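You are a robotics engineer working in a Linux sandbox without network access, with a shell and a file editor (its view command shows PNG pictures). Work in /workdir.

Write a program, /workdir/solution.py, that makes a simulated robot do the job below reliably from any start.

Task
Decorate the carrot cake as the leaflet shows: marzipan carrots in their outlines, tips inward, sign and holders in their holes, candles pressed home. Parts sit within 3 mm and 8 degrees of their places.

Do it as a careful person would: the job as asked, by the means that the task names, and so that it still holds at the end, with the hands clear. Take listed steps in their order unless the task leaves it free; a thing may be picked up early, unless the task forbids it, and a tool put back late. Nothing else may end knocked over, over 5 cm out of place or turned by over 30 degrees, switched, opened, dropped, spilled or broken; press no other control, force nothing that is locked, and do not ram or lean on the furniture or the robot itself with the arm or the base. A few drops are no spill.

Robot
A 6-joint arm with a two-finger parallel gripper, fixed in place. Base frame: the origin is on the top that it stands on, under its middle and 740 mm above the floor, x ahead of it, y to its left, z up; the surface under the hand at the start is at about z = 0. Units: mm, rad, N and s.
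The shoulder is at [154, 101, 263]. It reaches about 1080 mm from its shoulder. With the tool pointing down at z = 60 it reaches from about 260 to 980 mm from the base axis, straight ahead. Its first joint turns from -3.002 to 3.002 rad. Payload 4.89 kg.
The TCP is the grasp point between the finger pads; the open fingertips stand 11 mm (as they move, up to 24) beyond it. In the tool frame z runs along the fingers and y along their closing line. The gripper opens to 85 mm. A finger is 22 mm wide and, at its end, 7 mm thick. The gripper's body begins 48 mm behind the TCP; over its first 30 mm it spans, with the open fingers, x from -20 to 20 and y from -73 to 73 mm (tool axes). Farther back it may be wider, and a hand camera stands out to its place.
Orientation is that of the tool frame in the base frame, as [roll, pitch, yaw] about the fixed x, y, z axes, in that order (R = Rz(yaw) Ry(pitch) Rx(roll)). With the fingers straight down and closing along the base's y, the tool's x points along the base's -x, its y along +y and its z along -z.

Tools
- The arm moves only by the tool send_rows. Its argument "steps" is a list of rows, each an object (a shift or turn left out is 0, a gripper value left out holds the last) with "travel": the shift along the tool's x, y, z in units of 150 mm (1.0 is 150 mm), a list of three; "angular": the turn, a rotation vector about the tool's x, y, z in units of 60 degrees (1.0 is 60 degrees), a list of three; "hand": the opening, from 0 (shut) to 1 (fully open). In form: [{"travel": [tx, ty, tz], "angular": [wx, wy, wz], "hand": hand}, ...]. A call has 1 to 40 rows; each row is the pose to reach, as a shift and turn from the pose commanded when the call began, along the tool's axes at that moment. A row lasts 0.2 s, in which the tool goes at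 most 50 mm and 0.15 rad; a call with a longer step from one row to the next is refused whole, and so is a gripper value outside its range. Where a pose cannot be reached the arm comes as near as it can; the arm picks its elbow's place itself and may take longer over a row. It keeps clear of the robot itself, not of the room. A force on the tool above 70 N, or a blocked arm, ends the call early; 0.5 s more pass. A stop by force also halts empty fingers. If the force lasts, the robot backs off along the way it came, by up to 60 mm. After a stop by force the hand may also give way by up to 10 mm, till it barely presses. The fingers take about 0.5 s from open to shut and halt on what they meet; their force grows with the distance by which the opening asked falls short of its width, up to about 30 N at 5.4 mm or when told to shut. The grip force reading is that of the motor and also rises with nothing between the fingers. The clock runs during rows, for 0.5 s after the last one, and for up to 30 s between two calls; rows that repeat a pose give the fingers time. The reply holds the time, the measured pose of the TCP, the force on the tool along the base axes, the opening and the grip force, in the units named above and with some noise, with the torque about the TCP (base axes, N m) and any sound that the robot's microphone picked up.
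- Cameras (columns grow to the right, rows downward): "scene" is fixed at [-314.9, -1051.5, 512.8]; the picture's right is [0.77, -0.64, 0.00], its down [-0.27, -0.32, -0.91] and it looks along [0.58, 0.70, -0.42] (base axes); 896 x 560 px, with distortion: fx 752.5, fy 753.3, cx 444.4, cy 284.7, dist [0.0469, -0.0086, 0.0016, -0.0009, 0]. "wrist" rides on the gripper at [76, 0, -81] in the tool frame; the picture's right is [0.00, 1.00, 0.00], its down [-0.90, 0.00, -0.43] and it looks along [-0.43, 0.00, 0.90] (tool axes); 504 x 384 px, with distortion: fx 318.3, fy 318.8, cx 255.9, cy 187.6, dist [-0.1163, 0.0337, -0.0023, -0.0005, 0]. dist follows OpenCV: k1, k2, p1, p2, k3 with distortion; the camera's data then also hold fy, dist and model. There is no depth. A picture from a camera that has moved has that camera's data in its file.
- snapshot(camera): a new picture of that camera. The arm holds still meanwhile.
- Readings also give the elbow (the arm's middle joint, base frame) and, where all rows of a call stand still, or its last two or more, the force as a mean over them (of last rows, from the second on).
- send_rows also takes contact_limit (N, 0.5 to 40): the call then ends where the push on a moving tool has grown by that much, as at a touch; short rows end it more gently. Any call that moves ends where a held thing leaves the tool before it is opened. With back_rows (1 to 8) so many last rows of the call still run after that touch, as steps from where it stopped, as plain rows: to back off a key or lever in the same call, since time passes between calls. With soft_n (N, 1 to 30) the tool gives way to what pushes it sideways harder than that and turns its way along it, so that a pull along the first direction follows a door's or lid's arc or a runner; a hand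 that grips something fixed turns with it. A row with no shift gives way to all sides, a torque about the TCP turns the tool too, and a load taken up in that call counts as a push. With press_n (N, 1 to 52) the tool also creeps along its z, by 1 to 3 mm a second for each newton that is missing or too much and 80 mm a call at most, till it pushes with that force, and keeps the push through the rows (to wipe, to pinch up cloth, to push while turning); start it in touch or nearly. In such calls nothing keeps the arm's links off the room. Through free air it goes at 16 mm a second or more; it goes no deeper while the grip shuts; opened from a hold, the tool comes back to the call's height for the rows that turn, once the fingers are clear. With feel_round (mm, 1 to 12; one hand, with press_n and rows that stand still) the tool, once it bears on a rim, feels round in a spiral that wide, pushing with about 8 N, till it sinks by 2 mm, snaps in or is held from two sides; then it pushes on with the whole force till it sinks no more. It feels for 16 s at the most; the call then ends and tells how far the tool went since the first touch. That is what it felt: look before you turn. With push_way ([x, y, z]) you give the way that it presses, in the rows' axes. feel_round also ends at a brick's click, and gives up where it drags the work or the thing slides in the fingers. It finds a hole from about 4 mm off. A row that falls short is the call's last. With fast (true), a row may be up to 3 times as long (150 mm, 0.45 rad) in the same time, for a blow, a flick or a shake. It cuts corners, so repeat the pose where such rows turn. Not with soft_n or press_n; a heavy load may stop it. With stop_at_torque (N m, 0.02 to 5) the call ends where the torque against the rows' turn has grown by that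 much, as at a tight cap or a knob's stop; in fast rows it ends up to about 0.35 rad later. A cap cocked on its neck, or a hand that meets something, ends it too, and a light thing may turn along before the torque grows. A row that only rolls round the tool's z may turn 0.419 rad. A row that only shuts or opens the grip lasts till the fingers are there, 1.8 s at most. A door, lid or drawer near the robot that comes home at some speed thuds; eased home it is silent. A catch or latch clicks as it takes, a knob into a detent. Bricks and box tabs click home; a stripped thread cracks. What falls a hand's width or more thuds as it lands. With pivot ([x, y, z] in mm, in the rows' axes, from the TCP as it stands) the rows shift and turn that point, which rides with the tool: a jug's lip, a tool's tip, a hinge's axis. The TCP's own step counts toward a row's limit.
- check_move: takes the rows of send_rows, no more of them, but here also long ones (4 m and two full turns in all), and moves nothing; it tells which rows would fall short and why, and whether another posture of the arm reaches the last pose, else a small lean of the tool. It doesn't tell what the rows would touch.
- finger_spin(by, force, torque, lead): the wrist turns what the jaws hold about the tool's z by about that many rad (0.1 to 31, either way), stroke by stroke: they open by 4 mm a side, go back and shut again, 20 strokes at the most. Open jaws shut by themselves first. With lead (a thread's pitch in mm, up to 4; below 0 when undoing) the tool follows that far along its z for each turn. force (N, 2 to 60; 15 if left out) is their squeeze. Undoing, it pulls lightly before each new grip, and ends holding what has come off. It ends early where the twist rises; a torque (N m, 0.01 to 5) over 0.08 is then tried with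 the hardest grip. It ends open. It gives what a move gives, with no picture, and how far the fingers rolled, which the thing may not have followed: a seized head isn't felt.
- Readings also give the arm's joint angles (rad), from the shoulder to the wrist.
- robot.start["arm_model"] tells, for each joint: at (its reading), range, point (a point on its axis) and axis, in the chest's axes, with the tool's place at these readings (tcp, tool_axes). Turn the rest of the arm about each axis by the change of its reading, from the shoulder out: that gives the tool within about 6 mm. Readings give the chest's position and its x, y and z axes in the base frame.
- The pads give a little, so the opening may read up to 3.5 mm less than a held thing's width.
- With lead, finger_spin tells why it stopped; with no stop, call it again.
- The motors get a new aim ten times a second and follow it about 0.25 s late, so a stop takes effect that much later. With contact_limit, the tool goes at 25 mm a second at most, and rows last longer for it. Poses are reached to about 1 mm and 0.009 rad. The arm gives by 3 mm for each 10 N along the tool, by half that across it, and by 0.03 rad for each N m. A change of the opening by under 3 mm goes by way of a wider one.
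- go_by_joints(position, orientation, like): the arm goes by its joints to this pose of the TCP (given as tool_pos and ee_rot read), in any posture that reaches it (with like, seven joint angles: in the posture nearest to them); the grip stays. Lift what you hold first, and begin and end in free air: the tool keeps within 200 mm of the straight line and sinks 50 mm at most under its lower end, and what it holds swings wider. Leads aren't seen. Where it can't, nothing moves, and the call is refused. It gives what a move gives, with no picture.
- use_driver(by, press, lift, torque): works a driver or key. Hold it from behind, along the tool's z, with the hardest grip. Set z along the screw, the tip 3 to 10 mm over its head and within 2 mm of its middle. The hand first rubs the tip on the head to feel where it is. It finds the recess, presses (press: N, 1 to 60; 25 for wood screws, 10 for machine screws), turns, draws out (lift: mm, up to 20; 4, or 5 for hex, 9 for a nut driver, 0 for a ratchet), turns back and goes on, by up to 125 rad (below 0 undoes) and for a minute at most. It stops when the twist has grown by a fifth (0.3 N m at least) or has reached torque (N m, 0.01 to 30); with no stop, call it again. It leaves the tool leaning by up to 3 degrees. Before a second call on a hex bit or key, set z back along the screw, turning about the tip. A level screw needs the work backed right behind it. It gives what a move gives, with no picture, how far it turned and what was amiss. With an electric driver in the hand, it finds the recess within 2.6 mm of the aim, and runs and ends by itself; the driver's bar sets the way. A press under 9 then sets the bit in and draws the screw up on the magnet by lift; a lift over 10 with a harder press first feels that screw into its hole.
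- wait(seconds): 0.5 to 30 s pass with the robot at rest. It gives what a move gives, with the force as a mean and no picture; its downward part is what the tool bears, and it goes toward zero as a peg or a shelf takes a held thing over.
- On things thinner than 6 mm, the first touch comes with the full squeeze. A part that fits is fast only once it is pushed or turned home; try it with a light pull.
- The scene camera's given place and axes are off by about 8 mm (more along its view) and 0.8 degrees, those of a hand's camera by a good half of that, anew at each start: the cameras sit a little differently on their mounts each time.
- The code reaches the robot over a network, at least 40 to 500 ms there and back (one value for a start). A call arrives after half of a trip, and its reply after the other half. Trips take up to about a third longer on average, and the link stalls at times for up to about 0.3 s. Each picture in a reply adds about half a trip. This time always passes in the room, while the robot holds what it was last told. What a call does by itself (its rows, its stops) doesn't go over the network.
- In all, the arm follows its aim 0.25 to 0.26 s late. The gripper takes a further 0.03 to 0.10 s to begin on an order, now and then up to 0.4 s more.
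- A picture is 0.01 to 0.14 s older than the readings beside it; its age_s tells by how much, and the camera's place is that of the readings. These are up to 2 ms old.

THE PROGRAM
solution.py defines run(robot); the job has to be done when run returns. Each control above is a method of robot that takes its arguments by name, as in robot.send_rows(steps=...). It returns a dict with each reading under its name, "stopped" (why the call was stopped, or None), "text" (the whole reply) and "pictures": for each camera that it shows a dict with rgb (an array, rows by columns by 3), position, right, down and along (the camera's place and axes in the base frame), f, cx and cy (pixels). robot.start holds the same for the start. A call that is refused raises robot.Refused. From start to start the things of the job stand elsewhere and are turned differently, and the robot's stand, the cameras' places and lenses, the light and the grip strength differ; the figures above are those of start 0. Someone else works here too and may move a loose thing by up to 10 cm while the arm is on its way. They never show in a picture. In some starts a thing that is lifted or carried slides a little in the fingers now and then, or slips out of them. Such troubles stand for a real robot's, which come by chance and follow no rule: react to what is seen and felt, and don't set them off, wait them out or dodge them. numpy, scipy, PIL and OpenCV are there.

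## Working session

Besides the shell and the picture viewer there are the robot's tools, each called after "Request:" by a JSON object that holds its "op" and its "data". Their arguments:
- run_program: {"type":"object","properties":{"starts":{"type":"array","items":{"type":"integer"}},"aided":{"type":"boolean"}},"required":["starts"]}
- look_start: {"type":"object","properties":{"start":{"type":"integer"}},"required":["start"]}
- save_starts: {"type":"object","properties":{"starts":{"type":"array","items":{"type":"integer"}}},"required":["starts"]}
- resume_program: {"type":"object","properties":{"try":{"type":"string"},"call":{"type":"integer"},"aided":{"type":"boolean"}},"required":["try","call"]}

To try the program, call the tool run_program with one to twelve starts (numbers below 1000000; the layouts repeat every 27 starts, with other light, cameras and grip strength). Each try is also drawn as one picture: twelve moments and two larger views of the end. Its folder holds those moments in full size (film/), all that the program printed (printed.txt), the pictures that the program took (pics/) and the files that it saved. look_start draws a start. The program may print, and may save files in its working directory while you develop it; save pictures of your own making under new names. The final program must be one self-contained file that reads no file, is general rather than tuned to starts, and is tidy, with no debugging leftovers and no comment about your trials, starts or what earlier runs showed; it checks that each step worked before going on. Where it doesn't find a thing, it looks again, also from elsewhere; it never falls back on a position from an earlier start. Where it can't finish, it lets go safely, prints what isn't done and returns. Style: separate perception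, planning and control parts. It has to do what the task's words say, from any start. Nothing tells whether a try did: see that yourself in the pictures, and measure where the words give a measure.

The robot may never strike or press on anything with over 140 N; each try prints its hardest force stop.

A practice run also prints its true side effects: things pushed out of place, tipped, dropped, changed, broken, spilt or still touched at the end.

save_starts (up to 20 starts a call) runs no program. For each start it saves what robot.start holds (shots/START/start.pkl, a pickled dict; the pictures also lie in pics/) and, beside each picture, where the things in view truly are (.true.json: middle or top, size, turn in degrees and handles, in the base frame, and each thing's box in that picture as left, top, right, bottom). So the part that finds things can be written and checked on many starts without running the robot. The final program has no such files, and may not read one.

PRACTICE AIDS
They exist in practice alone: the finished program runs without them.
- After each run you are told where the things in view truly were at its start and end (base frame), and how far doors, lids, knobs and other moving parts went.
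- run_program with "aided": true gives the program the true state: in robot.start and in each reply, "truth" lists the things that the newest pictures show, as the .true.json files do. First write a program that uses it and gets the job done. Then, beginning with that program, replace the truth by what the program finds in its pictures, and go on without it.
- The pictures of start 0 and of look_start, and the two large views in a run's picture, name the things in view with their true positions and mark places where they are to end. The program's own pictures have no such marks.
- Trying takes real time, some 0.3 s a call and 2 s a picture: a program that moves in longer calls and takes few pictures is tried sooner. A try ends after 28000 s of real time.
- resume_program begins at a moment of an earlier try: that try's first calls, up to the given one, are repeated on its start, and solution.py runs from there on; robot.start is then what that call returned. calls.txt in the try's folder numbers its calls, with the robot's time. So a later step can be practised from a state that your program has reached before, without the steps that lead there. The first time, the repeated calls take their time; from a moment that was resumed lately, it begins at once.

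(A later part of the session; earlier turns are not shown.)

```bash
cd /workdir && cat src/00_head.py src/10_hand.py src/15_things.py src/16_kinds.py
```

```text
"""Decorates the carrot cake in the leaflet's order: carrots, holders, sign, candles.

The file has five parts: geometry, the shapes of things, perception, planning and control, and ends
with the job itself. Lengths are in mm, angles in rad, and a pose is a 4 x 4 matrix.
"""
import re
from contextlib import suppress
from dataclasses import dataclass, field, replace
from functools import cached_property, lru_cache
from itertools import chain, islice, product
from typing import Callable

import cv2
import numpy as np
from scipy import ndimage
from scipy.spatial import ConvexHull, KDTree
from scipy.spatial.transform import Rotation

# ======================================================================================
# Geometry
# ======================================================================================

X, Y, Z = np.eye(3)
DEG = np.pi / 180


def unit(v):
    v = np.asarray(v, float)
    return v / np.maximum(np.linalg.norm(v, axis=-1, keepdims=True), 1e-9)


def dot(a, b):
    return np.sum(a * b, axis=-1)


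def pose_of(rotation, position):
    """Pose(s) from rotation matrices and positions, which broadcast."""
    rotation, position = np.asarray(rotation, float), np.asarray(position, float)
    pose = np.zeros(np.broadcast_shapes(rotation.shape[:-2], position.shape[:-1]) + (4, 4))
    pose[..., :3, :3], pose[..., :3, 3], pose[..., 3, 3] = rotation, position, 1
    return pose


def shift(vector):
    return pose_of(np.eye(3), vector)


def turn(axis, angle=1.0):
    """Turn(s) about an axis through the origin; without an angle, the axis is a rotation vector."""
    vector = np.asarray(angle, float)[..., None] * np.asarray(axis, float)
    matrix = Rotation.from_rotvec(vector.reshape(-1, 3)).as_matrix()
    return pose_of(matrix.reshape(vector.shape + (3,)), np.zeros(3))


def inverse(pose):
    rotation = np.swapaxes(pose[..., :3, :3], -1, -2)
    return pose_of(rotation, -(rotation @ pose[..., :3, 3:])[..., 0])


def carry(pose, points):
    """Points of a frame, given in the frame in which its pose is given."""
    points = np.asarray(points, float)
    if points.ndim == 1:
        return pose[..., :3, :3] @ points + pose[..., :3, 3]
    return points @ np.swapaxes(pose[..., :3, :3], -1, -2) + pose[..., None, :3, 3]


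def nudged(pose, step):
    """The pose, shifted by step[:3] and turned by step[3:], both in its own axes."""
    return pose @ shift(step[:3]) @ turn(step[3:6])


def rotation_vector(pose):
    return Rotation.from_matrix(pose[..., :3, :3]).as_rotvec()


def angle_between(a, b):
    return np.arccos(np.clip(dot(unit(a), unit(b)), -1, 1))


def gap(a, b):
    return float(np.linalg.norm(np.asarray(a) - b))


def within(points, low, high):
    return np.all((points > low) & (points < high), axis=-1)


def alike(a, b, distance, angle):
    """Whether poses are less than a distance and an angle apart."""
    trace = np.sum(a[..., :3, :3] * b[..., :3, :3], axis=(-1, -2))
    return (np.linalg.norm((a - b)[..., :3, 3], axis=-1) < distance) & (trace > 1 + 2 * np.cos(angle))


def straight(start, goal, stride):
    """Poses from after the start to the goal, at most `stride` mm and 0.1 rad apart."""
    move = inverse(start) @ goal
    count = int(max(np.linalg.norm(move[:3, 3]) / stride, np.linalg.norm(rotation_vector(move)) / 0.1)) + 1
    shares = np.arange(1, count + 1)[:, None] / count
    return start @ shift(shares * move[:3, 3]) @ turn(shares * rotation_vector(move))


def frame_along(z_axis, position):
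    """A pose with the given z axis and a level y axis."""
    z_axis = unit(z_axis)
    y_axis = unit(np.cross(Z, z_axis)) if abs(z_axis[2]) < 0.9999 else Y
    return pose_of(np.stack([np.cross(y_axis, z_axis), y_axis, z_axis], axis=1), position)


def grid(*axes):
    return np.array(list(product(*axes)), float)


def corners(low, high):
    return grid(*zip(low, high))


def circle(radius, height=0.0, count=24):
    angle = np.arange(count) * 2 * np.pi / count
    return np.stack([radius * np.cos(angle), radius * np.sin(angle), np.full(count, height)], axis=1)


def lathe(*stations):
    """Points on circles round z, one for each (radius, height)."""
    return np.concatenate([circle(radius, height) for radius, height in stations])


def beads(start, end, radius, count):
    """A row of spheres (x, y, z, radius)."""
    return np.c_[np.linspace(start, end, count), np.full(count, float(radius))]


@dataclass
class Solid:
    """A box (three half sizes), or a cylinder round z (two); a tube has its wall's middle at `ring`."""

    pose: np.ndarray
    half: np.ndarray
    ring: float = 0.0

    @classmethod
    def box(cls, frame, low, high):
        return cls(frame @ shift(np.add(low, high) / 2), np.subtract(high, low) / 2)

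    @classmethod
    def cylinder(cls, frame, radius, low, high, ring=0.0):
        return cls(frame @ shift([0, 0, (low + high) / 2]), np.array([radius, (high - low) / 2]), ring)

    def moved(self, frame):
        return Solid(frame @ self.pose, self.half, self.ring)

    def points(self):
        """A few points all over the surface."""
        if len(self.half) == 3:
            return carry(self.pose, grid(*[(-1, 0, 1)] * 3) * self.half)
        return carry(self.pose, np.concatenate([circle(self.half[0], end * self.half[1], 8) for end in (-1, 0, 1)]))

    def distance(self, points):
        """Signed distance of points from the surface."""
        local = self.pose[:3, :3].T @ points.reshape(-1, 3).T - (self.pose[:3, 3] @ self.pose[:3, :3])[:, None]
        if len(self.half) == 2:
            local = np.stack([np.sqrt(local[0] ** 2 + local[1] ** 2) - self.ring, local[2]])
        over = np.abs(local) - self.half[:, None]
        outside = np.sqrt(np.sum(np.maximum(over, 0) ** 2, axis=0))
        return (outside + np.minimum(over.max(axis=0), 0)).reshape(points.shape[:-1])


def clearance(solids, clouds, most, radii=0.0):
    """How far each cloud of points (or of spheres) keeps from all solids, cut off at `most`."""
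    flat = clouds.reshape(-1, *clouds.shape[-2:])
    middles = (flat[:, 0] + flat[:, -1] + flat[:, flat.shape[1] // 2]) / 3
    reach = np.max(np.linalg.norm(flat - middles[:, None], axis=-1) + radii, axis=-1)
    least = np.full(len(flat), float(most))
    for solid in solids:
        near = solid.distance(middles) - reach < least
        if near.any():
            least[near] = np.minimum(least[near], (solid.distance(flat[near]) - radii).min(axis=-1))
    return least.reshape(clouds.shape[:-2])

# ======================================================================================
# Shapes: the robot
# ======================================================================================

FULL_OPENING = 85.0
PAD_HALF_WIDTH = 11.0
PAD_LENGTH = 37.5
CAMERA_MOUNT = shift([76.9, 0, -82.9]) @ turn(Y, -25.5 * DEG) @ turn(Z, 90 * DEG)
TOOL_DOWN = turn(Y, np.pi)
ROBOT_STAND = [Solid.box(np.eye(4), [-120, -220, 60], [160, 120, 100]),
               Solid.cylinder(np.eye(4), 125, 0, 60),
               Solid.cylinder(shift([60, 0, 0]), 76, 100, 330),
               Solid.cylinder(shift([-75, -180, 0]), 30, 100, 1200)]


def fingertip(opening):
    """How far the fingertips stand beyond the TCP."""
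    return 23.9 - 57 + np.sqrt(57 ** 2 - (opening / 2 - 6.5) ** 2)


def both_fingers(points):
    return np.concatenate([points, points * np.r_[1, -1, np.ones(points.shape[1] - 2)]])


def finger_boxes(opening):
    """Pad, finger and knuckle on the tool's +y side, as (low, high) corners."""
    inner, tip = opening / 2, fingertip(opening)
    return [([-PAD_HALF_WIDTH, inner, tip - PAD_LENGTH], [PAD_HALF_WIDTH, inner + 7, tip]),
            ([-PAD_HALF_WIDTH, inner + 7, tip - PAD_LENGTH], [PAD_HALF_WIDTH, inner + 13.5, tip - 6]),
            ([-15, inner, tip - 58], [15, inner + 31, tip - PAD_LENGTH])]


@lru_cache(maxsize=None)
def finger_points(opening):
    """Points on the surface of both fingers; the tips' eight corners come first."""
    inner, tip = opening / 2, fingertip(opening)
    across, edges = np.linspace(-PAD_HALF_WIDTH, PAD_HALF_WIDTH, 7), [-PAD_HALF_WIDTH, PAD_HALF_WIDTH]
    levels = tip - np.array([6, 11, 17, 23, 30, 37])
    rest = np.concatenate([grid(across[1:-1], [inner, inner + 7], [tip]),
                           grid(across[::2], [inner + 13.5], levels),
                           grid(edges, [inner, inner + 7], levels)])
    return np.concatenate([both_fingers(grid(edges, [inner, inner + 7], [tip])), both_fingers(rest)])


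@lru_cache(maxsize=None)
def hand_spheres(opening):
    """Spheres that cover the hand behind its fingers, camera included."""
    inner, tip = opening / 2, fingertip(opening)
    knuckle, elbow = [inner + 24, tip - 48], [55 + 0.08 * opening, -67 - 0.22 * opening]
    side = [beads([x, inner + 8, tip - 45], [x, *knuckle], 9, 3) for x in (-8, 8)]
    side += [beads([x, *knuckle], [x, *elbow], 10, 5) for x in (-8, 8)]
    side += [beads([0, 12, -66], [0, 24, -84], 23, 2), beads([0, inner + 8, tip - 58], [0, 14, -75], 17, 2),
             beads([-42, 8, -91], [-42, 8, -108], 17, 2), beads([79, 7, -98], [58, 0, -113], 20, 2)]
    return np.concatenate([both_fingers(np.concatenate(side)), beads([0, 0, -118], [0, 0, -178], 42, 3)])



# ======================================================================================
# Shapes: the board and the cake
# ======================================================================================

# The board's frame lies on the table under its middle, x toward the leaflet and y toward the paper.
BOARD_HALF = np.array([150.0, 235.0])
BOARD_TOP = 10.0
PAPER = np.array([[-131.0, 135.0], [49.0, 225.0]])
RACK_HOLES_X = (-105, -50, 5, 60)
CANDLE_RACK_Y = -210
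SIGN_STAND = np.array([97.0, 180.0])
WORK_AREA = np.array([[-360.0, -490.0], [320.0, 450.0]])
BARE_TABLE = np.array([[-350.0, -450.0], [175.0, 430.0]])
LEAFLET = Solid.box(shift([163, 0, 0]) @ turn(Y, 27 * DEG), [0, -226, 0], [200, 218, 300])
CLUTTER_HEIGHT = 105.0


def furniture(board):
    """The board, its racks, the leaflet and the room behind it."""
    return [Solid.box(board, [*-BOARD_HALF, -20], [*BOARD_HALF, BOARD_TOP]),
            Solid.box(board, [-121, -165, 0], [76, -135, 31]),
            Solid.box(board, [-121, -225, 0], [76, -195, 22]),
            Solid.box(board, [82, 145, 0], [112, 215, 26]),
            LEAFLET.moved(board),
            Solid.box(board, [355, -1500, 0], [600, 1500, 1500]),
            Solid.box(board, [135, -1500, 620], [600, 1500, 1500])]


# The cake's frame lies on its axis, level with the middle of its rings, x toward the sign's holes.
RING_LEVEL = 68.8
RING_RADIUS = 6.5
ICING_LEVEL = -0.8
OUTLINE_LEVEL = -0.3
HOLDER_HOLES = np.array([[38.18, 38.18, 0], [38.18, -38.18, 0], [-38.18, -38.18, 0], [-38.18, 38.18, 0]])
SIGN_HOLES = np.array([[64.0, 18, 0], [64.0, -18, 0]])
RINGS = np.concatenate([HOLDER_HOLES, SIGN_HOLES])
OUTLINE_HEADINGS = (90 * DEG, 180 * DEG, 270 * DEG)
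OUTLINE = np.array([[18, 0], [20, 5], [52, 11.2], [70, 10.5], [70, -10.5], [52, -11.2], [20, -5]])
CAKE_SOLIDS = [Solid.cylinder(np.eye(4), 105, -RING_LEVEL, -54),
               Solid.cylinder(np.eye(4), 82, -RING_LEVEL, ICING_LEVEL),
               Solid.cylinder(np.eye(4), 4.5, ICING_LEVEL, 4.5, ring=77.5),
               *(Solid.cylinder(shift(ring), RING_RADIUS, ICING_LEVEL, 1) for ring in RINGS)]
TABLE = Solid.box(np.eye(4), [-2000, -2000, -100], [2000, 2000, 0])


# ======================================================================================
# Shapes: the decorations, each in a frame whose z is up when it sits on the cake
# ======================================================================================


@dataclass(eq=False)
class Grip:
    """A way to pinch a thing: along a frame's y axis, touching it on a stretch of that frame's z axis."""

    frame: np.ndarray
    length: float
    width: float
    spins: dict             # the turns about that stretch (degrees) that will do, with their costs
    thickness: float = 0.0  # how wide a flat face the pads meet
    firmness: float = 1.0


@dataclass(eq=False)
class Kind:
    """A sort of decoration."""

    name: str
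    colour: str             # the colour by which it is spotted
    pieces: list            # its convex pieces, as (colour, points on the surface)
    solids: list            # what the hand keeps clear of
    middles: list           # where its origin may be, seen from the middle of its patch of colour
    rests: list             # turns in which it can lie on a level surface
    leans: list             # turns in which it may lie against something
    grips: list             # ways to pinch it, best first
    seats: list             # its places in the cake's frame
    leeway: tuple           # how far (mm, degrees) it may seem to be off its seat
    depth: float            # how far it goes into its seat
    drops: dict             # heights above its seat at which it may be let go, with their costs
    awkward: Callable       # how badly it will lie when let go, by the upward direction in its frame
    round: bool = False     # whether it is alike all round its z axis
    homes: tuple = ()       # the places in the board's frame at which it stands at first
    flips: tuple = ()       # turns that leave its outline as it is
    sticks: tuple = ()      # the ends of its thin parts, which tell those turns apart

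    @cached_property
    def points(self):
        return np.concatenate([points for _, points in self.pieces])

    @cached_property
    def skin(self):
        return np.concatenate([solid.points() for solid in self.solids])

    @cached_property
    def shell(self):
        """Points all over its surface, about 3 mm apart."""
        corners_of = np.concatenate([points[ConvexHull(points).simplices] for _, points in self.pieces])
        points = np.linspace(corners_of, np.roll(corners_of, 1, axis=1), 30).reshape(-1, 3)
        return points[np.unique(np.round(points / 3), axis=0, return_index=True)[1]]

    @cached_property
    def halves(self):
        """The shell on either side of the origin, along the thing's length."""
        ahead = self.shell[:, np.ptp(self.shell, axis=0).argmax()] > -1
        return [self.shell[ahead], self.shell[~ahead]]

    def height(self, up):
        """How high its origin is above a surface on which it lies with a direction of its frame upward."""
        return -(up @ self.points.T).min(axis=-1)


def carrot_section(x, radius):
    """A slice of the carrot, which is flattened underneath."""
    y, z, _ = circle(radius).T
    return np.c_[np.full(len(y), x), y, np.maximum(z + 0.76 * radius, 0) - 6.5]


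def carrot_leaf(side):
    root, end = np.array([8.4, 0.9 * side, -0.3]), np.array([15.9, 4.4 * side, -0.3])
    return carry(frame_along(end - root, root), lathe((1.7, 0), (1.7, gap(root, end))))


def carrot_awkwardness(up):
    """A carrot falls flat unless it is rolled too far; from a steep pitch it tumbles."""
    roll, pitch = np.arctan2(np.abs(up[..., 1]), up[..., 2]) / DEG, angle_between(up, X) / DEG - 90
    return np.minimum(roll / 25, 1.5) + ((pitch + roll / 12) / 25) ** 2


def is_rolled(carrot_pose):
    """Whether a carrot is rolled so far that it would not fall flat."""
    return abs(np.arctan2(*carrot_pose[2, 1:3])) > 34 * DEG


def holder_awkwardness(up):
    """A holder falls on its side unless its cup is far down."""
    tilt = angle_between(up, Z) / DEG
    return np.abs(tilt - 90) / 30 + 4 * (tilt > 108)


def sign_awkwardness(up):
    """The sign is best taken up again if it falls with its lettering upward."""
    tilt = angle_between(up, -X) / DEG
    return np.where(tilt < 70, tilt / 35, 8 + np.abs(tilt - 180) / 35)


ANY_SPIN = dict.fromkeys(range(0, 360, 15), 0.0)
FLAT_SPIN = {0: 0.0, 180: 0.0}

CARROT_MIDDLE = -5.0
CARROT_LEVEL = -0.5
CARROT_GIRTH = np.array([4.5, 0, -0.6])
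CARROT_RADIUS = 7.8
CARROT_TAPER = 0.16
CARROT = Kind(
    "carrot", "orange",
    pieces=[("orange", np.concatenate([carrot_section(*station) for station in
                                       ((-26.1, 1.5), (-22.5, 3.4), (4.5, CARROT_RADIUS), (7.2, 7), (9.5, 4.6))])),
            *(("green", carrot_leaf(side)) for side in (-1, 0, 1))],
    solids=[Solid.box(np.eye(4), [-10, -8, -6.5], [17, 8, 6.5]), Solid.box(np.eye(4), [-27, -5, -6.5], [-10, 5, 2])],
    middles=[[0, 0, 0], [4, 0, 0]],
    rests=[np.eye(4), turn(X, np.pi) @ turn(Y, 11.5 * DEG)],
    leans=[turn(X, angle * DEG) for angle in (-135, -110, -60, 60, 110, 135)],
    grips=[Grip(shift([2, 0, 0]) @ turn(Y, 90 * DEG), 10, 16,
                {spin + half: abs(spin) / 30 for spin in (-45, -30, -15, 0, 15, 30, 45) for half in (0, 180)}),
           Grip(shift([2, 0, 0]) @ turn(Y, 90 * DEG), 10, 14,
                {spin + half: abs(spin) / 20 for spin in (-24, -12, 0, 12, 24) for half in (90, 270)})],
    seats=[turn(Z, heading) @ shift([44 - CARROT_MIDDLE, 0, CARROT_LEVEL + 6.5]) for heading in OUTLINE_HEADINGS],
    leeway=(2.0, 6), depth=0, drops={0: 0.0, 1.5: 1.0}, awkward=carrot_awkwardness)

HOLDER_TIP = -26.0
HOLDER = Kind(
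    "holder", "white",
    pieces=[("white", lathe((8, 7), (8, -3.4), (6.6, -6))), ("white", lathe((2, -6), (2, -21.4), (0.7, HOLDER_TIP)))],
    solids=[Solid.cylinder(np.eye(4), 8, -6, 7), Solid.cylinder(np.eye(4), 2, HOLDER_TIP, -6)],
    middles=[[0, 0, 0]],
    rests=[turn(Y, 90 * DEG), turn(Y, np.pi), np.eye(4)],
    leans=[turn(Y, angle * DEG) for angle in (40, 65, 115, 140)],
    grips=[Grip(shift([0, 0, 1.5]), 11, 16, ANY_SPIN), Grip(shift([0, 0, -17]), 9, 4, ANY_SPIN),
           Grip(shift([0, 0, -9.5]) @ turn(Y, 90 * DEG) @ turn(Z, 90 * DEG), 3, 33, FLAT_SPIN, firmness=0.3)],
    seats=[shift(hole + 7.2 * Z) for hole in HOLDER_HOLES],
    leeway=(2.5, 12), depth=20, drops={0: 0.0, 3: 0.2, 6: 0.6}, awkward=holder_awkwardness, round=True)

SIGN_FOOT = -58.0
SIGN = Kind(
    "sign", "pink",
    pieces=[("pink", corners([-2, -35, -18], [2, 35, 18]))],
    solids=[Solid.box(np.eye(4), [-2, -35, -18], [2, 35, 18]),
            Solid.box(np.eye(4), [-1.5, -20, SIGN_FOOT], [1.5, 20, -18])],
    middles=grid([0], [-26, -13, 0, 13, 26], [-10, 0, 10]),
    rests=[turn(Y, 90 * DEG), turn(Y, -90 * DEG)],
    leans=[turn(Y, 50 * DEG), turn(X, 35 * DEG) @ turn(Y, 90 * DEG)],
    grips=[Grip(shift([0, 0, 5]) @ turn(Z, 90 * DEG), 22, 4, FLAT_SPIN), Grip(np.eye(4), 12, 70, FLAT_SPIN, 4)],
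    seats=[shift(SIGN_HOLES.mean(axis=0) + 33.2 * Z)],
    leeway=(7, 15), depth=26, drops={0: 0.0, 5: 0.5}, awkward=sign_awkwardness,
    homes=(shift([*SIGN_STAND, BOARD_TOP - SIGN_FOOT]),),
    flips=tuple(turn(axis, np.pi) for axis in (X, Y, Z)), sticks=tuple(([0, y, -22], [0, y, -52]) for y in (-18, 18)))

CANDLE_FOOT = -31.0
CANDLE = Kind(
    "candle", "blue",
    pieces=[("stripes", lathe((4, CANDLE_FOOT), (4, 27), (1.8, 31)))],
    solids=[Solid.cylinder(np.eye(4), 4, CANDLE_FOOT, 31), Solid.cylinder(np.eye(4), 0.6, 31, 37)],
    middles=grid([0], [0], np.arange(-28, 29, 7)),
    rests=[turn(Y, 90 * DEG), np.eye(4)],
    leans=[turn(Y, 75 * DEG), turn(Y, 105 * DEG)],
    grips=[Grip(shift([0, 0, height]), length, 8, ANY_SPIN) for height, length in ((14, 22), (0, 10), (-20, 10))],
    seats=[seat @ shift([0, 0, -2 - CANDLE_FOOT]) for seat in HOLDER.seats],
    leeway=(4.5, 9), depth=9, drops={0: 0.0}, awkward=lambda up: 5 * np.abs(up[..., 2]), round=True,
    homes=tuple(shift([x, CANDLE_RACK_Y, BOARD_TOP - CANDLE_FOOT]) for x in RACK_HOLES_X),
    flips=(turn(Y, np.pi),), sticks=(([0, 0, 32.5], [0, 0, 36]),))

LEAFLET_ORDER = (CARROT, HOLDER, SIGN, CANDLE)
```

```bash
cd /workdir && cat dev/t_sign.py dev/ex7.py dev/build.py dev/rec.py; cat src/40_arm.py
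```

```text
from t_exam import *
np.set_printoptions(precision=1,suppress=True)
D=[dict(x,run=r) for r in ('035_start40','035_start7','035_start2','035_start105') for x in shots(r) if 'true' in x]
def slide_of(p,nom):
    M=shift(-18*Z)@p@inverse(nom)@shift(18*Z); return np.array([M[0,3],M[2,3],np.degrees(rotation_vector(M)[1])])
if __name__=='__main__':
  ims=[]
  for k,x in enumerate(D):
    v=x['view']; t0=time.process_time(); est=held_as_seen(v,SIGN,x['nominal']); t=[t for t in x['truth'] if 'sign' in t['name']]
    te=t and v.tool[:3,:3].T@(t[0]['centre']-carry(v.tool@x['true'],[0,0,-20]))
    ee=t and v.tool[:3,:3].T@(t[0]['centre']-carry(v.tool@est,[0,0,-20]))
    print(k,x['run'][9:],slide_of(x['true'],x['nominal']),'est',slide_of(est,x['nominal']),'foot err',(carry(est,SIGN_FOOT*Z)-carry(x['true'],SIGN_FOOT*Z))[::2],'truth-true',te[::2],'truth-est',ee[::2],t[0]['tilt'],'%.2f'%(time.process_time()-t0))
    c=v.project(carry(v.tool@x['true'],corners([-2,-35,-18],[2,35,18]))); x0=int(c[:,0].mean()-25)
    im=cv2.resize(v.rgb[110:384,x0:x0+50].astype(np.uint8),None,fx=3,fy=3,interpolation=cv2.INTER_CUBIC)
    for p in (c-[x0,110]+.5)*3: cv2.circle(im,(int(p[0]),int(p[1])),2,(0,255,0),-1)
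    ims.append(im)
  mont([ims[i] for i in (0,1,2,3,9,10,11,18,19,20,len(ims)-1)],'pics/a.png',11,1)

MAX_REAL=1500
def _work(s):
    s.scout.get_bearings(s.overview); H=s.hands; arm=H.arm; rng=np.random.default_rng(); D=[]
    part,views=s.scout.find(SIGN); pick=next(s.grasps.for_seats(part,FIRM)); pad=fingertip(4)*Z
    pivot=shift(18*Z); tool0=part.pose@pick.grasp
    for k in range(9):
        a=rng.uniform(0,2*np.pi); sl=np.array([5*np.cos(a),5*np.sin(a),rng.choice([-1,1])*rng.uniform(4,13)*DEG])*(k>0)
        P=shift([sl[0],0,sl[1]])@pivot@turn(Y,sl[2])@inverse(pivot); tool=tool0@inverse(P); far=backed(tool,[STAND_OFF])[0]
        H.pilot.narrow(20)
        if not H.pilot.travel(far,[tool]): continue
        arm.open(20)
        if not H._come_in(tool,pad): break
        arm.squeeze(4); at=arm.pose; miss=carry(inverse(arm.pose)@tool,pad)-pad; true=shift(miss*[1,0,1])@P@pick.held
        s.world.parts.remove(part); s.world.held=replace(part,pose=true)
        up=shift(45*Z)@at; arm.glide(up,6.0)
        over=pick.put.course(pick.held)[0]
        if H.pilot.travel(over):
            v=s.scout.view(); R.shots[-1].update(true=true,nominal=pick.held,slide=sl)
        H.pilot.travel(up); foot=carry(true,SIGN_FOOT*Z); near=shift(21*Z)@at
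        arm.glide(near); arm.settle(near,foot); arm.feel(-21*Z,6.0,2.0,soft_n=1.5); log('BACK',(arm.pose-at)[:3,3])
        if (arm.pose-at)[2,3]>8: break
        H._let_go(); s.world.parts.append(part); H._back_off()
Job.work=_work
import glob,sys
src=''.join(open(f).read() for f in sorted(glob.glob('/workdir/src/*.py')))
for f in sys.argv[1:]: src+='\n\n'+open(f).read()
open('/workdir/solution.py','w').write(src)
compile(src,'solution.py','exec'); print(len(src.splitlines()),'lines')
import pickle,time,traceback,builtins
np.set_printoptions(suppress=True,linewidth=200,precision=1)
_f=open('log.txt','w')
def log(*a): _f.write(' '.join(map(str,a))+'\n'); _f.flush()
def print(*a): log('PRINT',*a); (str(a[0]).startswith(('Stopped','The cake')) and builtins.print(*a))
STOP_AT=None; MAX_REAL=6000; MAX_SHOTS=360; MAX_CPU=900
class Abort(Exception): pass
class Rec:
    """records calls"""
    def __init__(s,r): s.r=r; s.start=r.start; s.Refused=r.Refused; s.last=r.start; s.shots=[]; s.tag=''; s.truth=r.start.get('truth'); s.n=0; s.t0=time.time(); s.job=None
    def guard(s):
        if time.time()-s.t0>MAX_REAL or len(s.shots)>MAX_SHOTS or time.process_time()>MAX_CPU: raise Abort('too long')
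    def _note(s,name,L,extra=''):
        s.guard()
        s.last=L; s.n+=1
        more=[l for l in L['text'].split('\n') if l.split(':')[0] not in('clock','tool_pos','ee_rot','force','ft_torque','opening','grasp_force','joint angles','elbow','chest position','chest axes',"joints allow a turn about the tool's z of")]
        log(f"   #{s.n} t={L['clock']}",name,extra,L['tool_pos'],np.degrees(L['ee_rot']).round(),'F',L['force'],'o',L['opening'],L['grasp_force'],('STOP '+str(L['stopped'])) if L['stopped'] else '',more or '')
        return L
    def send_rows(s,steps,**k): return s._note('rows',s.r.send_rows(steps=steps,**k),f'{len(steps)} {k or ""}')
    def go_by_joints(s,**k):
        try: r=s._note('joints',s.r.go_by_joints(**k),str(np.degrees(k['like'])))
        except s.Refused as e: log('JOINTS REFUSED',e,np.degrees(k['like'])); raise
        log('JOINTS',np.degrees(r['joint angles'])); return r
    def wait(s,**k): return s._note('wait',s.r.wait(**k))
    def check_move(s,**k):
        r=s.r.check_move(**k); s.n+=1
        if 'fall short' in r['text']: log(f'   #{s.n} check REFUSED',r['text'][:200])
        return r
    def snapshot(s,camera):
        s.guard()
        r=s.r.snapshot(camera=camera); s.truth=r.get('truth'); s.n+=1; w=s.job.world; pk=lambda p:p and (p.kind.name,p.pose.copy(),p.seat,p.sure)
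        tag=[f.name for f in traceback.extract_stack() if f.name in('_find_board','_find_cake','_calibrate','search','examine','confirm','track_cake','inspect','seat','set_down','pinch')]
        s.shots.append(dict(tag='/'.join(tag),n=s.n,camera=camera,picture=r['pictures'][camera],truth=s.truth,reading={k:v for k,v in s.last.items() if k not in('pictures','truth')},
            board=w.board,cake=w.cake,parts=[pk(p) for p in w.parts],held=pk(w.held),mount=s.job.scout.mount,cast=s.job.scout.cast))
        log(f'   #{s.n} snap',len(s.shots)-1,camera,s.shots[-1]['tag']); return r
    def save(s):
        for x in s.shots: x['picture']=dict(x['picture'],rgb=cv2.imencode('.jpg',x['picture']['rgb'],[cv2.IMWRITE_JPEG_QUALITY,98,cv2.IMWRITE_JPEG_SAMPLING_FACTOR,cv2.IMWRITE_JPEG_SAMPLING_FACTOR_444])[1])
        pickle.dump(s.shots,open('shots.pkl','wb')); log('real',round(time.time()-s.t0),'cpu',round(time.process_time()),'shots',len(s.shots),'clock',s.last['clock'])
NAMES={'carrot':('marzipan carrot',[-5,0,0]),'holder':('candle holder',[0,0,-9.5]),'sign':('birthday sign',[0,0,-20]),'candle':('birthday candle',[0,0,0])}
def vs_truth(kind,pose):
    if not R.truth: return ''
    name,mid=NAMES[kind.name]; c=carry(pose,mid); T=[t for t in R.truth if t['name']==name]
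    if not T: return 'truth none'
    t=min(T,key=lambda t:gap(t['centre'],c)); return f"err {c-t['centre']} ttilt {t['tilt']} tyaw {t['yaw']}"
def desc(kind,pose):
    ax=pose[:3,2 if kind.round else 0]
    return f"{kind.name} {pose[:3,3]} tilt {np.degrees(angle_between(pose[:3,2],Z)):.0f} {('textup' if pose[2,0]<-0.5 else 'textdown' if pose[2,0]>0.5 else '') if kind is SIGN else ''} yaw {np.degrees(np.arctan2(ax[1],ax[0])):.0f} {vs_truth(kind,pose)}"
def delta(a,b): E=inverse(a)@b; return f"{E[:3,3]} {np.degrees(rotation_vector(E))}"
def lean(T): return '%d%s'%(np.degrees(angle_between(T[:3,2],-Z)),'^' if T[2,0]>0.1 else 'v' if T[2,0]<-0.1 else '')
def wrap(cls,name,after=None,before=None):
    f=getattr(cls,name)
    def g(self,*a,**k):
        if before: before(self,*a,**k)
        r=f(self,*a,**k)
        if after: after(self,r,*a,**k)
        return r
    setattr(cls,name,g)
def _bear(s,r,*a):
    log('BEARINGS mount',delta(CAMERA_MOUNT,s.mount),'cake',s.world.cake[:3,3],np.degrees(rotation_vector(s.world.cake)),'board',s.world.board[:2,3],[t for t in R.truth or [] if 'cake' in t['name']][:1] and [(t['centre'],t['yaw']) for t in R.truth if 'cake' in t['name']])
wrap(Scout,'get_bearings',_bear)
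wrap(Scout,'examine',lambda s,r,p:log('EXAMINE',desc(p.kind,p.pose) if r else f'{p.kind.name} {p.position} GONE'))
wrap(Scout,'confirm',lambda s,r,p,v:log('CONFIRM',desc(p.kind,p.pose)))
wrap(Scout,'cake_stayed',lambda s,r,v:r or log('CAKE NOT CONFIRMED'))
wrap(World,'move_cake',before=lambda s,p:log('CAKE',delta(s.cake,p)))
def _take(s,r,part,pick,views):
    g=pick.grip; c=carry(pick.held,g.frame[:3,3]); sk=np.degrees(np.linalg.norm(rotation_vector(pick.grasp@pick.held)))
    if r: log('TOOK',part.kind.name,'grip',part.kind.grips.index(g),f'o{pick.opening:.0f}>{s.arm.opening:.1f}',lean(s.arm.pose),f'pad({c[0]:.0f},{fingertip(g.width)-c[2]:.0f})',f'skew{sk:.0f}'*int(sk>1),'bench'*int(pick.put.seat<0))
    else: log('NOWAY')
wrap(Hands,'pinch',after=_take)
wrap(Hands,'shove',after=lambda s,r,part,sh:log('SHOVE',r,sh.way,lean(sh.start)))
wrap(Hands,'_hover',lambda s,r,g:log('HOVER',r.seat,'d%.0f'%r.drop,lean(s.arm.pose),'pt%.0f'%np.degrees(angle_between(r.pose[:3,2],Z))))
wrap(Hands,'_lower',lambda s,r,put,probe:log('LOWERED',r,probe if np.any(probe) else '',s.arm.heard))
def _inp(s,r,part,pose,score,views): log('  SEATED' if r else 'DOUBT',part.kind.name,part.seat,'%.2f'%score,delta(s.world.cake@part.kind.seats[part.seat],nearest_spin(part.kind,pose,s.world.cake)),vs_truth(part.kind,pose))
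wrap(Scout,'_in_place',_inp)
wrap(Hands,'press',before=lambda s,seat:log('PRESS',seat))
def _adv(s,part,views):
    kind=part.kind
    log('ADVANCE',kind.name,'cpu',round(time.process_time()),'clock',R.last['clock'])
    if kind.name==STOP_AT: raise Abort('stop at')
wrap(Job,'_advance',before=_adv)
wrap(Scout,'find',before=lambda s,k,latest=False:log('FIND','!'*latest))
_run=run; _init=Job.__init__
def _ji(s,r): R.job=s; _init(s,r)
Job.__init__=_ji
def run(robot):
    global R
    R=Rec(robot)
    try: _run(R)
    except Abort as a: log('ABORT',a); builtins.print('ABORT',a)
    except Exception: log(traceback.format_exc()); builtins.print('CRASHED')
    if R.job.world.cake is not None: log('FINALCAKE',R.job.world.cake.round(4).tolist())
    R.save()


# ======================================================================================
# Control
# ======================================================================================


class Arm:
    """Moves the tool along poses given in the base frame, and reads the robot's senses."""

    def __init__(self, robot):
        self.robot, self.reading = robot, robot.start
        self.order, self.squeezing = FULL_OPENING, False
        self.heard = ""
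        self.camera_biases = [self._camera_bias(robot.start["pictures"]["wrist"])]

    @property
    def pose(self):
        return pose_of(Rotation.from_euler("xyz", self.reading["ee_rot"]).as_matrix(), self.reading["tool_pos"])

    @property
    def joints(self):
        return np.delete(self.reading["joint angles"], 2)

    @property
    def opening(self):
        return float(self.reading["opening"])

    @property
    def holding(self):
        return self.squeezing and self.opening > self.order + 1.5

    def _steps(self, poses):
        """Rows for poses; their rotation vectors run on past half a turn without a jump."""
        moves = inverse(self.pose) @ poses
        steps, last = [], np.zeros(3)
        for move, vector in zip(moves, rotation_vector(moves)):
            last = min(vector, vector - 2 * np.pi * unit(vector), key=lambda option: gap(option, last))
            steps.append({"travel": (move[:3, 3] / 150).tolist(), "angular": (last / (60 * DEG)).tolist(),
                          "hand": self.order / FULL_OPENING})
        return steps

    def _send(self, steps, **options):
        """Sends rows, and tells whether they were cut short."""
        try:
            self.reading = self.robot.send_rows(steps=steps, **options)
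        except self.robot.Refused as refusal:
            raise Trouble(f"a move was refused: {refusal}") from refusal
        self.heard += "".join(line for line in self.reading["text"].splitlines() if "heard" in line)
        return bool(self.reading["stopped"]) or "out of reach" in self.reading["text"]

    def refusal(self, poses, then=()):
        """The first pose that the robot itself finds out of reach on a way and on through some more, or None."""
        some = np.unique(np.linspace(0, len(poses) - 1, 40 - len(then)).round().astype(int))
        poses = np.array([*poses[some], *then])
        try:
            row = re.search(r"fall short.*?row (\d+)", self.robot.check_move(steps=self._steps(poses))["text"])
        except self.robot.Refused:
            return poses[len(poses) // 2]
        return row and poses[int(row[1]) - 1]

    def follow(self, poses):
        """Goes through poses in free air."""
        while len(poses):
            turned = np.linalg.norm(rotation_vector(inverse(self.pose) @ poses[:39]), axis=1)
            count = max(int(np.cumprod(turned < 2.0).sum()), 1)
            steps, poses = self._steps(poses[:count]), poses[count:]
            if self._send(steps if len(poses) else steps + steps[-1:]):
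                raise Trouble(f"a move ended early: {self.reading['stopped'] or 'out of reach'}")

    def swing(self, pose, joints):
        """Goes by the joints to a pose, in the posture of some joint angles; stays where it is if it cannot."""
        with suppress(self.robot.Refused):
            self.reading = self.robot.go_by_joints(
                position=pose[:3, 3].tolist(), orientation=Rotation.from_matrix(pose[:3, :3]).as_euler("xyz").tolist(),
                like=np.insert(joints, 2, 0).tolist())

    def glide(self, goal, stride=12.0):
        """Goes straight to a pose in free air."""
        self.follow(straight(self.pose, goal, stride))

    def settle(self, goal, point):
        """Shifts the tool until a point that rides with it is where it would be at the goal."""
        for share in (0.9, 0.6):
            miss = carry(goal, point) - carry(self.pose, point)
            if np.linalg.norm(miss) > 0.65:
                self.follow(straight(self.pose, shift(share * miss) @ self.pose, 5.0))

    def feel(self, vector, limit, stride=1.0, **options):
        """Shifts the tool slowly until its push has grown by `limit` N, and tells whether it did."""
        poses = straight(self.pose, shift(vector) @ self.pose, max(stride, np.linalg.norm(vector) / 38))
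        steps = self._steps(poses)
        return self._send(steps + steps[-1:], contact_limit=limit, **options)

    def rub(self, vector, force):
        """Shifts the tool slowly while it bears down with a force."""
        steps = self._steps(straight(self.pose, shift(vector) @ self.pose, 1.5))
        self._send(steps + steps[-1:], press_n=force, push_way=(-self.pose[2, :3]).tolist())

    def open(self, opening):
        self.squeezing = False
        if abs(opening - self.order) > 0.5:
            self.order = opening
            self._send(self._steps(self.pose[None]))

    def squeeze(self, width):
        """Grips with the full force, but shuts no farther than that takes, for the fingers grow as they shut."""
        self.open(max(width - 16, 0))
        self.squeezing = True

    def _camera_bias(self, picture):
        return picture["position"] - carry(self.pose, CAMERA_MOUNT[:3, 3])

    def snapshot(self, mount):
        """A view from the hand. The place given with it tells how far the arm has settled since its last reading."""
        picture = self.robot.snapshot(camera="wrist")["pictures"]["wrist"]
        self.camera_biases.append(self._camera_bias(picture))
        creep = self.camera_biases[-1] - np.median(self.camera_biases, axis=0)
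        trust = 0.5 + 0.5 * ramp(np.linalg.norm(creep), 0.4, 0.7)
        return View(picture, shift(trust * creep) @ self.pose, self.opening, mount)

    def overview(self):
        return View(self.robot.snapshot(camera="scene")["pictures"]["scene"])
```

```bash
cd /workdir && ./py dev/build.py && cat src/20_view.py && ./py dev/t_sign.py | cut -c1-170
```

```text
2589 lines


# ======================================================================================
# Perception
# ======================================================================================


def ramp(values, low, high):
    """0 at `low`, 1 at `high`, and level beyond them."""
    return np.clip((values - low) / (high - low), 0, 1)


def band(values, middle, width):
    """1 within `width` of the middle, and 0 beyond twice that."""
    return ramp(np.abs(values - middle), 2 * width, width)


# Colours go by brightness and by tones: the logarithms of red and of blue over green, 0 for white.
TABLE_TONES = np.array([-0.10, -0.025])
COLOURS = {
    "wood": lambda light, red, blue: band(red, 0.29, 0.11) * band(blue, -0.38, 0.14),
    "table": lambda light, red, blue: ramp(red, -0.02, -0.06) * band(blue, -0.03, 0.08) * ramp(light, 40, 70),
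    "cream": lambda light, red, blue: band(red, 0.03, 0.06) * band(blue, -0.06, 0.08) * ramp(light, 90, 130),
    "ring": lambda light, red, blue: ramp(red - blue, 0.33, 0.83) * ramp(red, 0.06, 0.18),
    "outline": lambda light, red, blue: ramp(-red - blue, 0.12, 0.85) * ramp(red, 0.04, -0.02),
    "orange": lambda light, red, blue: ramp(red, 0.38, 0.58) * ramp(blue, -0.3, -0.55),
    "green": lambda light, red, blue: ramp(red, -0.05, -0.3) * ramp(blue, -0.15, -0.35),
    "pink": lambda light, red, blue: ramp(red, 0.15, 0.45) * ramp(blue, 0.0, 0.2),
    "blue": lambda light, red, blue: ramp(blue - red, 0.3, 0.55),
    "stripes": lambda light, red, blue: np.maximum(ramp(blue - red, 0.15, 0.3), COLOURS["white"](light, red, blue)),
    "white": lambda light, red, blue: (ramp(red, -0.075, -0.03) * ramp(red, 0.16, 0.07) * ramp(light, 25, 50)
                                       * ramp(blue + 0.8 * np.maximum(red - 0.02, 0), -0.055, -0.02)
                                       * ramp(blue, 0.1, 0.05)),
}


class View:
    """A picture with its camera's lens and pose."""

    def __init__(self, picture, tool=None, opening=None, mount=None):
        self.rgb = picture["rgb"].astype(np.float32)
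        self.focal = np.array([picture["f"], picture.get("fy", picture["f"])])
        self.centre = np.array([picture["cx"], picture["cy"]])
        self.lens = np.array(picture.get("dist", np.zeros(5)), float)
        self.size = np.array(self.rgb.shape[1::-1])
        self.tool, self.opening = tool, opening
        self.cast, self.colours = np.array([0.02, -0.05]), {}
        if tool is None:
            axes = np.stack([picture[name] for name in ("right", "down", "along")], axis=1)
            self.camera = pose_of(Rotation.from_matrix(axes).as_matrix(), picture["position"])
        else:
            self.camera = tool @ mount

    @property
    def eye(self):
        return self.camera[:3, 3]

    def project(self, points, camera=None):
        """Pixels of points; those far outside the field of view land far outside the picture."""
        camera = self.camera if camera is None else camera
        local = (points - camera[:3, 3]) @ camera[:3, :3]
        x, y = np.moveaxis(local[..., :2] / np.maximum(local[..., 2:], 1e-3), -1, 0)
        k1, k2, p1, p2, k3 = self.lens
        square = np.minimum(x * x + y * y, 1.6)
        gain = 1 + square * (k1 + square * (k2 + square * k3)) + 2 * np.clip(p1 * y + p2 * x, -0.1, 0.1)
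        return self.centre + self.focal * np.stack([x * gain + p2 * square, y * gain + p1 * square], axis=-1)

    def rays(self, pixels):
        (fx, fy), (cx, cy) = self.focal, self.centre
        matrix = np.array([[fx, 0, cx], [0, fy, cy], [0, 0, 1]])
        flat = cv2.undistortPoints(np.array(pixels, float).reshape(-1, 1, 2), matrix, self.lens)[:, 0]
        return unit(np.c_[flat, np.ones(len(flat))] @ self.camera[:3, :3].T)

    def on_level(self, pixels, height):
        rays = self.rays(pixels)
        return self.eye + rays * (height - self.eye[2]) / np.minimum(rays[:, 2:], -1e-3)

    def scale(self, point):
        """Pixels for each mm at a point."""
        return self.focal[0] / max((point - self.eye) @ self.camera[:3, 2], 1.0)

    @staticmethod
    def read(image, pixels):
        """Values between the pixels of an image, 0 outside it."""
        where = np.clip(pixels, -9, 9999).astype(np.float32).reshape(-1, pixels.shape[-2], 2)
        values = cv2.remap(image, where, None, cv2.INTER_LINEAR)
        return values.reshape(pixels.shape[:-1] + image.shape[2:])

    @cached_property
    def tones(self):
        """Brightness, and the logarithms of red and of blue over green."""
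        red, green, blue = np.moveaxis(cv2.GaussianBlur(self.rgb, (0, 0), 0.6) + 4, -1, 0)
        return green, np.log(red / green), np.log(blue / green)

    def colour(self, name):
        """How well each pixel fits a colour, from 0 to 1."""
        key = (name, *self.cast)
        if key not in self.colours:
            light, red, blue = self.tones
            fit = COLOURS[name](light, red - self.cast[0], blue - self.cast[1])
            if name == "white":
                fit = np.where(self.rgb.max(axis=-1) > 251, self._highlights(), fit)
            self.colours[key] = fit.astype(np.float32)
        return self.colours[key]

    def _highlights(self):
        """Overexposed patches that are too small to be the paper or the icing."""
        glaring = (self.rgb.max(axis=-1) > 251).astype(np.uint8)
        size = int(22 * self.focal[0] / max(self.eye[2] - 20, 100))
        wide = cv2.morphologyEx(glaring, cv2.MORPH_OPEN, cv2.getStructuringElement(cv2.MORPH_ELLIPSE, (size, size)))
        _, patches = cv2.connectedComponents(glaring)
        return ~np.isin(patches, patches[wide > 0]) & (self.rgb.min(axis=-1) > 225)

    def uncovered(self, shapes, margin):
        """1 where none of some convex shapes, each given by points, comes within `margin` pixels."""
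        mask = np.ones(self.rgb.shape[:2], np.uint8)
        for points in shapes:
            if np.all((points - self.eye) @ self.camera[:3, 2] > 5):
                cv2.fillConvexPoly(mask, cv2.convexHull(np.round(self.project(points)).astype(np.int32)), 0)
        return cv2.erode(mask, np.ones((2 * margin + 1,) * 2, np.uint8)).astype(np.float32)

    @cached_property
    def clear(self):
        """1 where the hand does not hide the view, else 0."""
        if self.tool is None:
            return self.uncovered([], 0)
        boxes = [corners(low, high) for low, high in finger_boxes(self.opening)]
        boxes += [box * [1, -1, 1] for box in boxes] + [corners([-20, -66, -70], [20, 66, -46])]
        return self.uncovered([carry(self.tool, box) for box in boxes], 4)


@dataclass
class Marks:
    """Points of a thing that a view shows at some pixels, as measured along some directions."""

    view: View
    points: np.ndarray
    pixels: np.ndarray
    directions: np.ndarray
    weight: float = 1.0

    def misfit(self, pose):
        return dot(self.view.project(carry(pose, self.points)) - self.pixels, self.directions)

    def slopes(self, pose, frame):
        """How the misfit grows as the thing shifts and turns along a frame's axes."""
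        points = carry(pose, self.points)
        moved = self.view.project(points + 0.01 * frame[:3, :3].T[:, None]) - self.view.project(points)
        along = dot(moved, self.directions).T / 0.01
        return np.c_[along, np.cross(carry(inverse(frame), points), along)]


@dataclass
class Belief:
    """A pose that a thing is thought to have, with spreads of shift and turn along a frame's axes."""

    pose: np.ndarray
    spread: np.ndarray
    axes: np.ndarray = field(default_factory=lambda: np.eye(4))

    def rows(self, pose):
        """Slopes and misfits, for nudges of the pose."""
        to_axes = self.axes[:3, :3].T
        off = np.r_[to_axes @ (pose - self.pose)[:3, 3], to_axes @ rotation_vector(pose @ inverse(self.pose))]
        spread = np.asarray(self.spread, float)
        return np.kron(np.eye(2), to_axes @ pose[:3, :3]) / spread[:, None], off / spread


def robust_weights(marks, misfit, tolerance):
    return marks.weight / np.sqrt(1 + (misfit / tolerance) ** 2)


def solve(rows):
    """The step that removes most of the misfit, for pairs of slopes and misfits."""
    slopes, misfits = map(np.concatenate, zip(*rows))
    return -np.linalg.lstsq(slopes, misfits, rcond=None)[0]


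def adjust(pose, all_marks, belief, tolerance):
    """The pose that best agrees with marks and belief; misfits beyond `tolerance` px count for less."""
    for _ in range(2):
        rows = [belief.rows(pose)]
        for marks in all_marks:
            misfit = marks.misfit(pose)
            weights = robust_weights(marks, misfit, tolerance)
            rows.append((marks.slopes(pose, pose) * weights[:, None], misfit * weights))
        pose = nudged(pose, solve(rows))
    return pose


def along_polygon(vertices, spacing):
    """Evenly spaced points on a closed polygon, and its direction at each."""
    points, directions = [], []
    for a, b in zip(vertices, np.roll(vertices, -1, axis=0)):
        count = max(round(gap(a, b) / spacing), 1)
        points.append(a + (b - a) * ((np.arange(count) + 0.5) / count)[:, None])
        directions.append(np.tile(unit(b - a), (count, 1)))
    return np.concatenate(points), np.concatenate(directions)


def normals_in(view, points, directions):
    """Unit vectors in the picture at right angles to lines through points."""
    along = unit(view.project(points + 0.1 * directions) - view.project(points))
    return along[:, ::-1] * [1, -1]
0 40 [ 0.3 -0.6  0. ] est [0. 0. 0.] foot err [-0.3  0.6] truth-true [ 0.5 -1.1] truth-est [ 0.9 -1.7] 1 0.01
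1 40 [ 5.2 -1.1 12.9] est [ 3.8  1.5 10. ] foot err [-4.   3.1] truth-true [ 0.7 -0.6] truth-est [ 2.7 -3.3] 13 0.01
2 40 [-5.3  0.7  7.8] est [-3.7 -1.5 10. ] foot err [ 3.6 -2.5] truth-true [ 1.  -0.3] truth-est [-1.1  2. ] 8 0.01
3 40 [4.6 2.3 8.1] est [3.8 3.  7.5] foot err [-1.4  0.8] truth-true [ 0.8 -1. ] truth-est [ 1.8 -1.7] 8 0.01
4 40 [  4.2   2.9 -12.9] est [ 3.7  3.  -7.5] foot err [4.3 0.9] truth-true [1.1 0.1] truth-est [ 0.3 -0.2] 13 0.01
5 40 [ -4.   -3.5 -12.2] est [-4.5 -3.  -7.5] foot err [3.7 1.2] truth-true [ 0.6 -0.5] truth-est [ 0.  -1.1] 12 0.01
6 40 [ -4.4  -2.7 -10.9] est [-4.5 -3.  -5. ] foot err [5.2 0.4] truth-true [ 0.9 -0.4] truth-est [-0.3 -0.3] 11 0.01
7 40 [ 4.3 -1.3  9.6] est [3.  1.5 5. ] foot err [-5.5  3.4] truth-true [ 1.  -1.4] truth-est [ 3.4 -4.4] 10 0.01
8 40 [-2.3  4.4  6. ] est [0.8 1.5 7.5] foot err [ 4.4 -3.1] truth-true [ 0.6 -0.5] truth-est [-2.8  2.5] 6 0.01
9 7 [-0.  -0.4  0. ] est [0. 0. 0.] foot err [0.  0.4] truth-true [ 0.2 -0.8] truth-est [ 0.1 -1.2] 0 0.01
10 7 [ -3.2  -3.4 -10.1] est [-3.8 -3.  -7.5] foot err [1.8 0.8] truth-true [ 0.2 -0.3] truth-est [ 0.2 -0.8] 10 0.01
11 7 [-1.  -4.9 -8.8] est [-2.3 -4.5 -5. ] foot err [2.2 0.8] truth-true [0.  0.1] truth-est [ 0.3 -0.4] 9 0.01
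12 7 [-2.4  4.2 11.7] est [-0.7  1.5 15. ] foot err [ 4.6 -3.4] truth-true [0.5 0.1] truth-est [-2.  3.] 12 0.01
13 7 [ 5.2 -1.1  9.9] est [3. 3. 5.] foot err [-6.5  4.7] truth-true [0.6 0.3] truth-est [ 4. -4.] 10 0.01
14 7 [4.5 0.7 8.4] est [3. 3. 5.] foot err [-4.6  2.6] truth-true [ 0.5 -0.6] truth-est [ 2.9 -3. ] 8 0.01
15 7 [ -4.7   2.2 -11.8] est [-3.7 -1.5  2.5] foot err [13.8 -2.7] truth-true [ 0.1 -0.1] truth-est [-4.2  3.4] 11 0.01
16 7 [-4.5  2.2 -7.3] est [-4.5  1.5 -2.5] foot err [ 4.3 -0.3] truth-true [0.4 0.2] truth-est [-0.8  0.8] 7 0.01
17 7 [ -1.    4.9 -10.7] est [0. 0. 0.] foot err [10.6 -4. ] truth-true [-0.2  0.3] truth-est [-3.8  5. ] 11 0.01
18 2 [0.4 0.1 0. ] est [ 1.5 -0.  -5. ] foot err [-3.4 -0.3] truth-true [-0.5 -1.3] truth-est [-0.4 -1.2] 1 0.01
19 2 [ -2.1   4.3 -12.7] est [1.5 1.5 7.5] foot err [21.8 -2. ] truth-true [-1.4  3.8] truth-est [-9.9  6.4] 13 0.02
20 2 [-3.9 -3.9 -5.3] est [ 6. -3. -5.] foot err [10.1  0.9] truth-true [  9.6 -11. ] truth-est [ -0.3 -11.9] 24 0.01
21 105 [ 0. -0.  0.] est [0. 0. 0.] foot err [-0.  0.] truth-true [-0.2  0.1] truth-est [-0.2  0.1] 1 0.01
22 105 [ 2.8 -3.9  6.2] est [9.  7.5 0. ] foot err [ 0.6 11.7] truth-true [ 2.9 31.2] truth-est [-1.8 19.6] 6 0.01
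```

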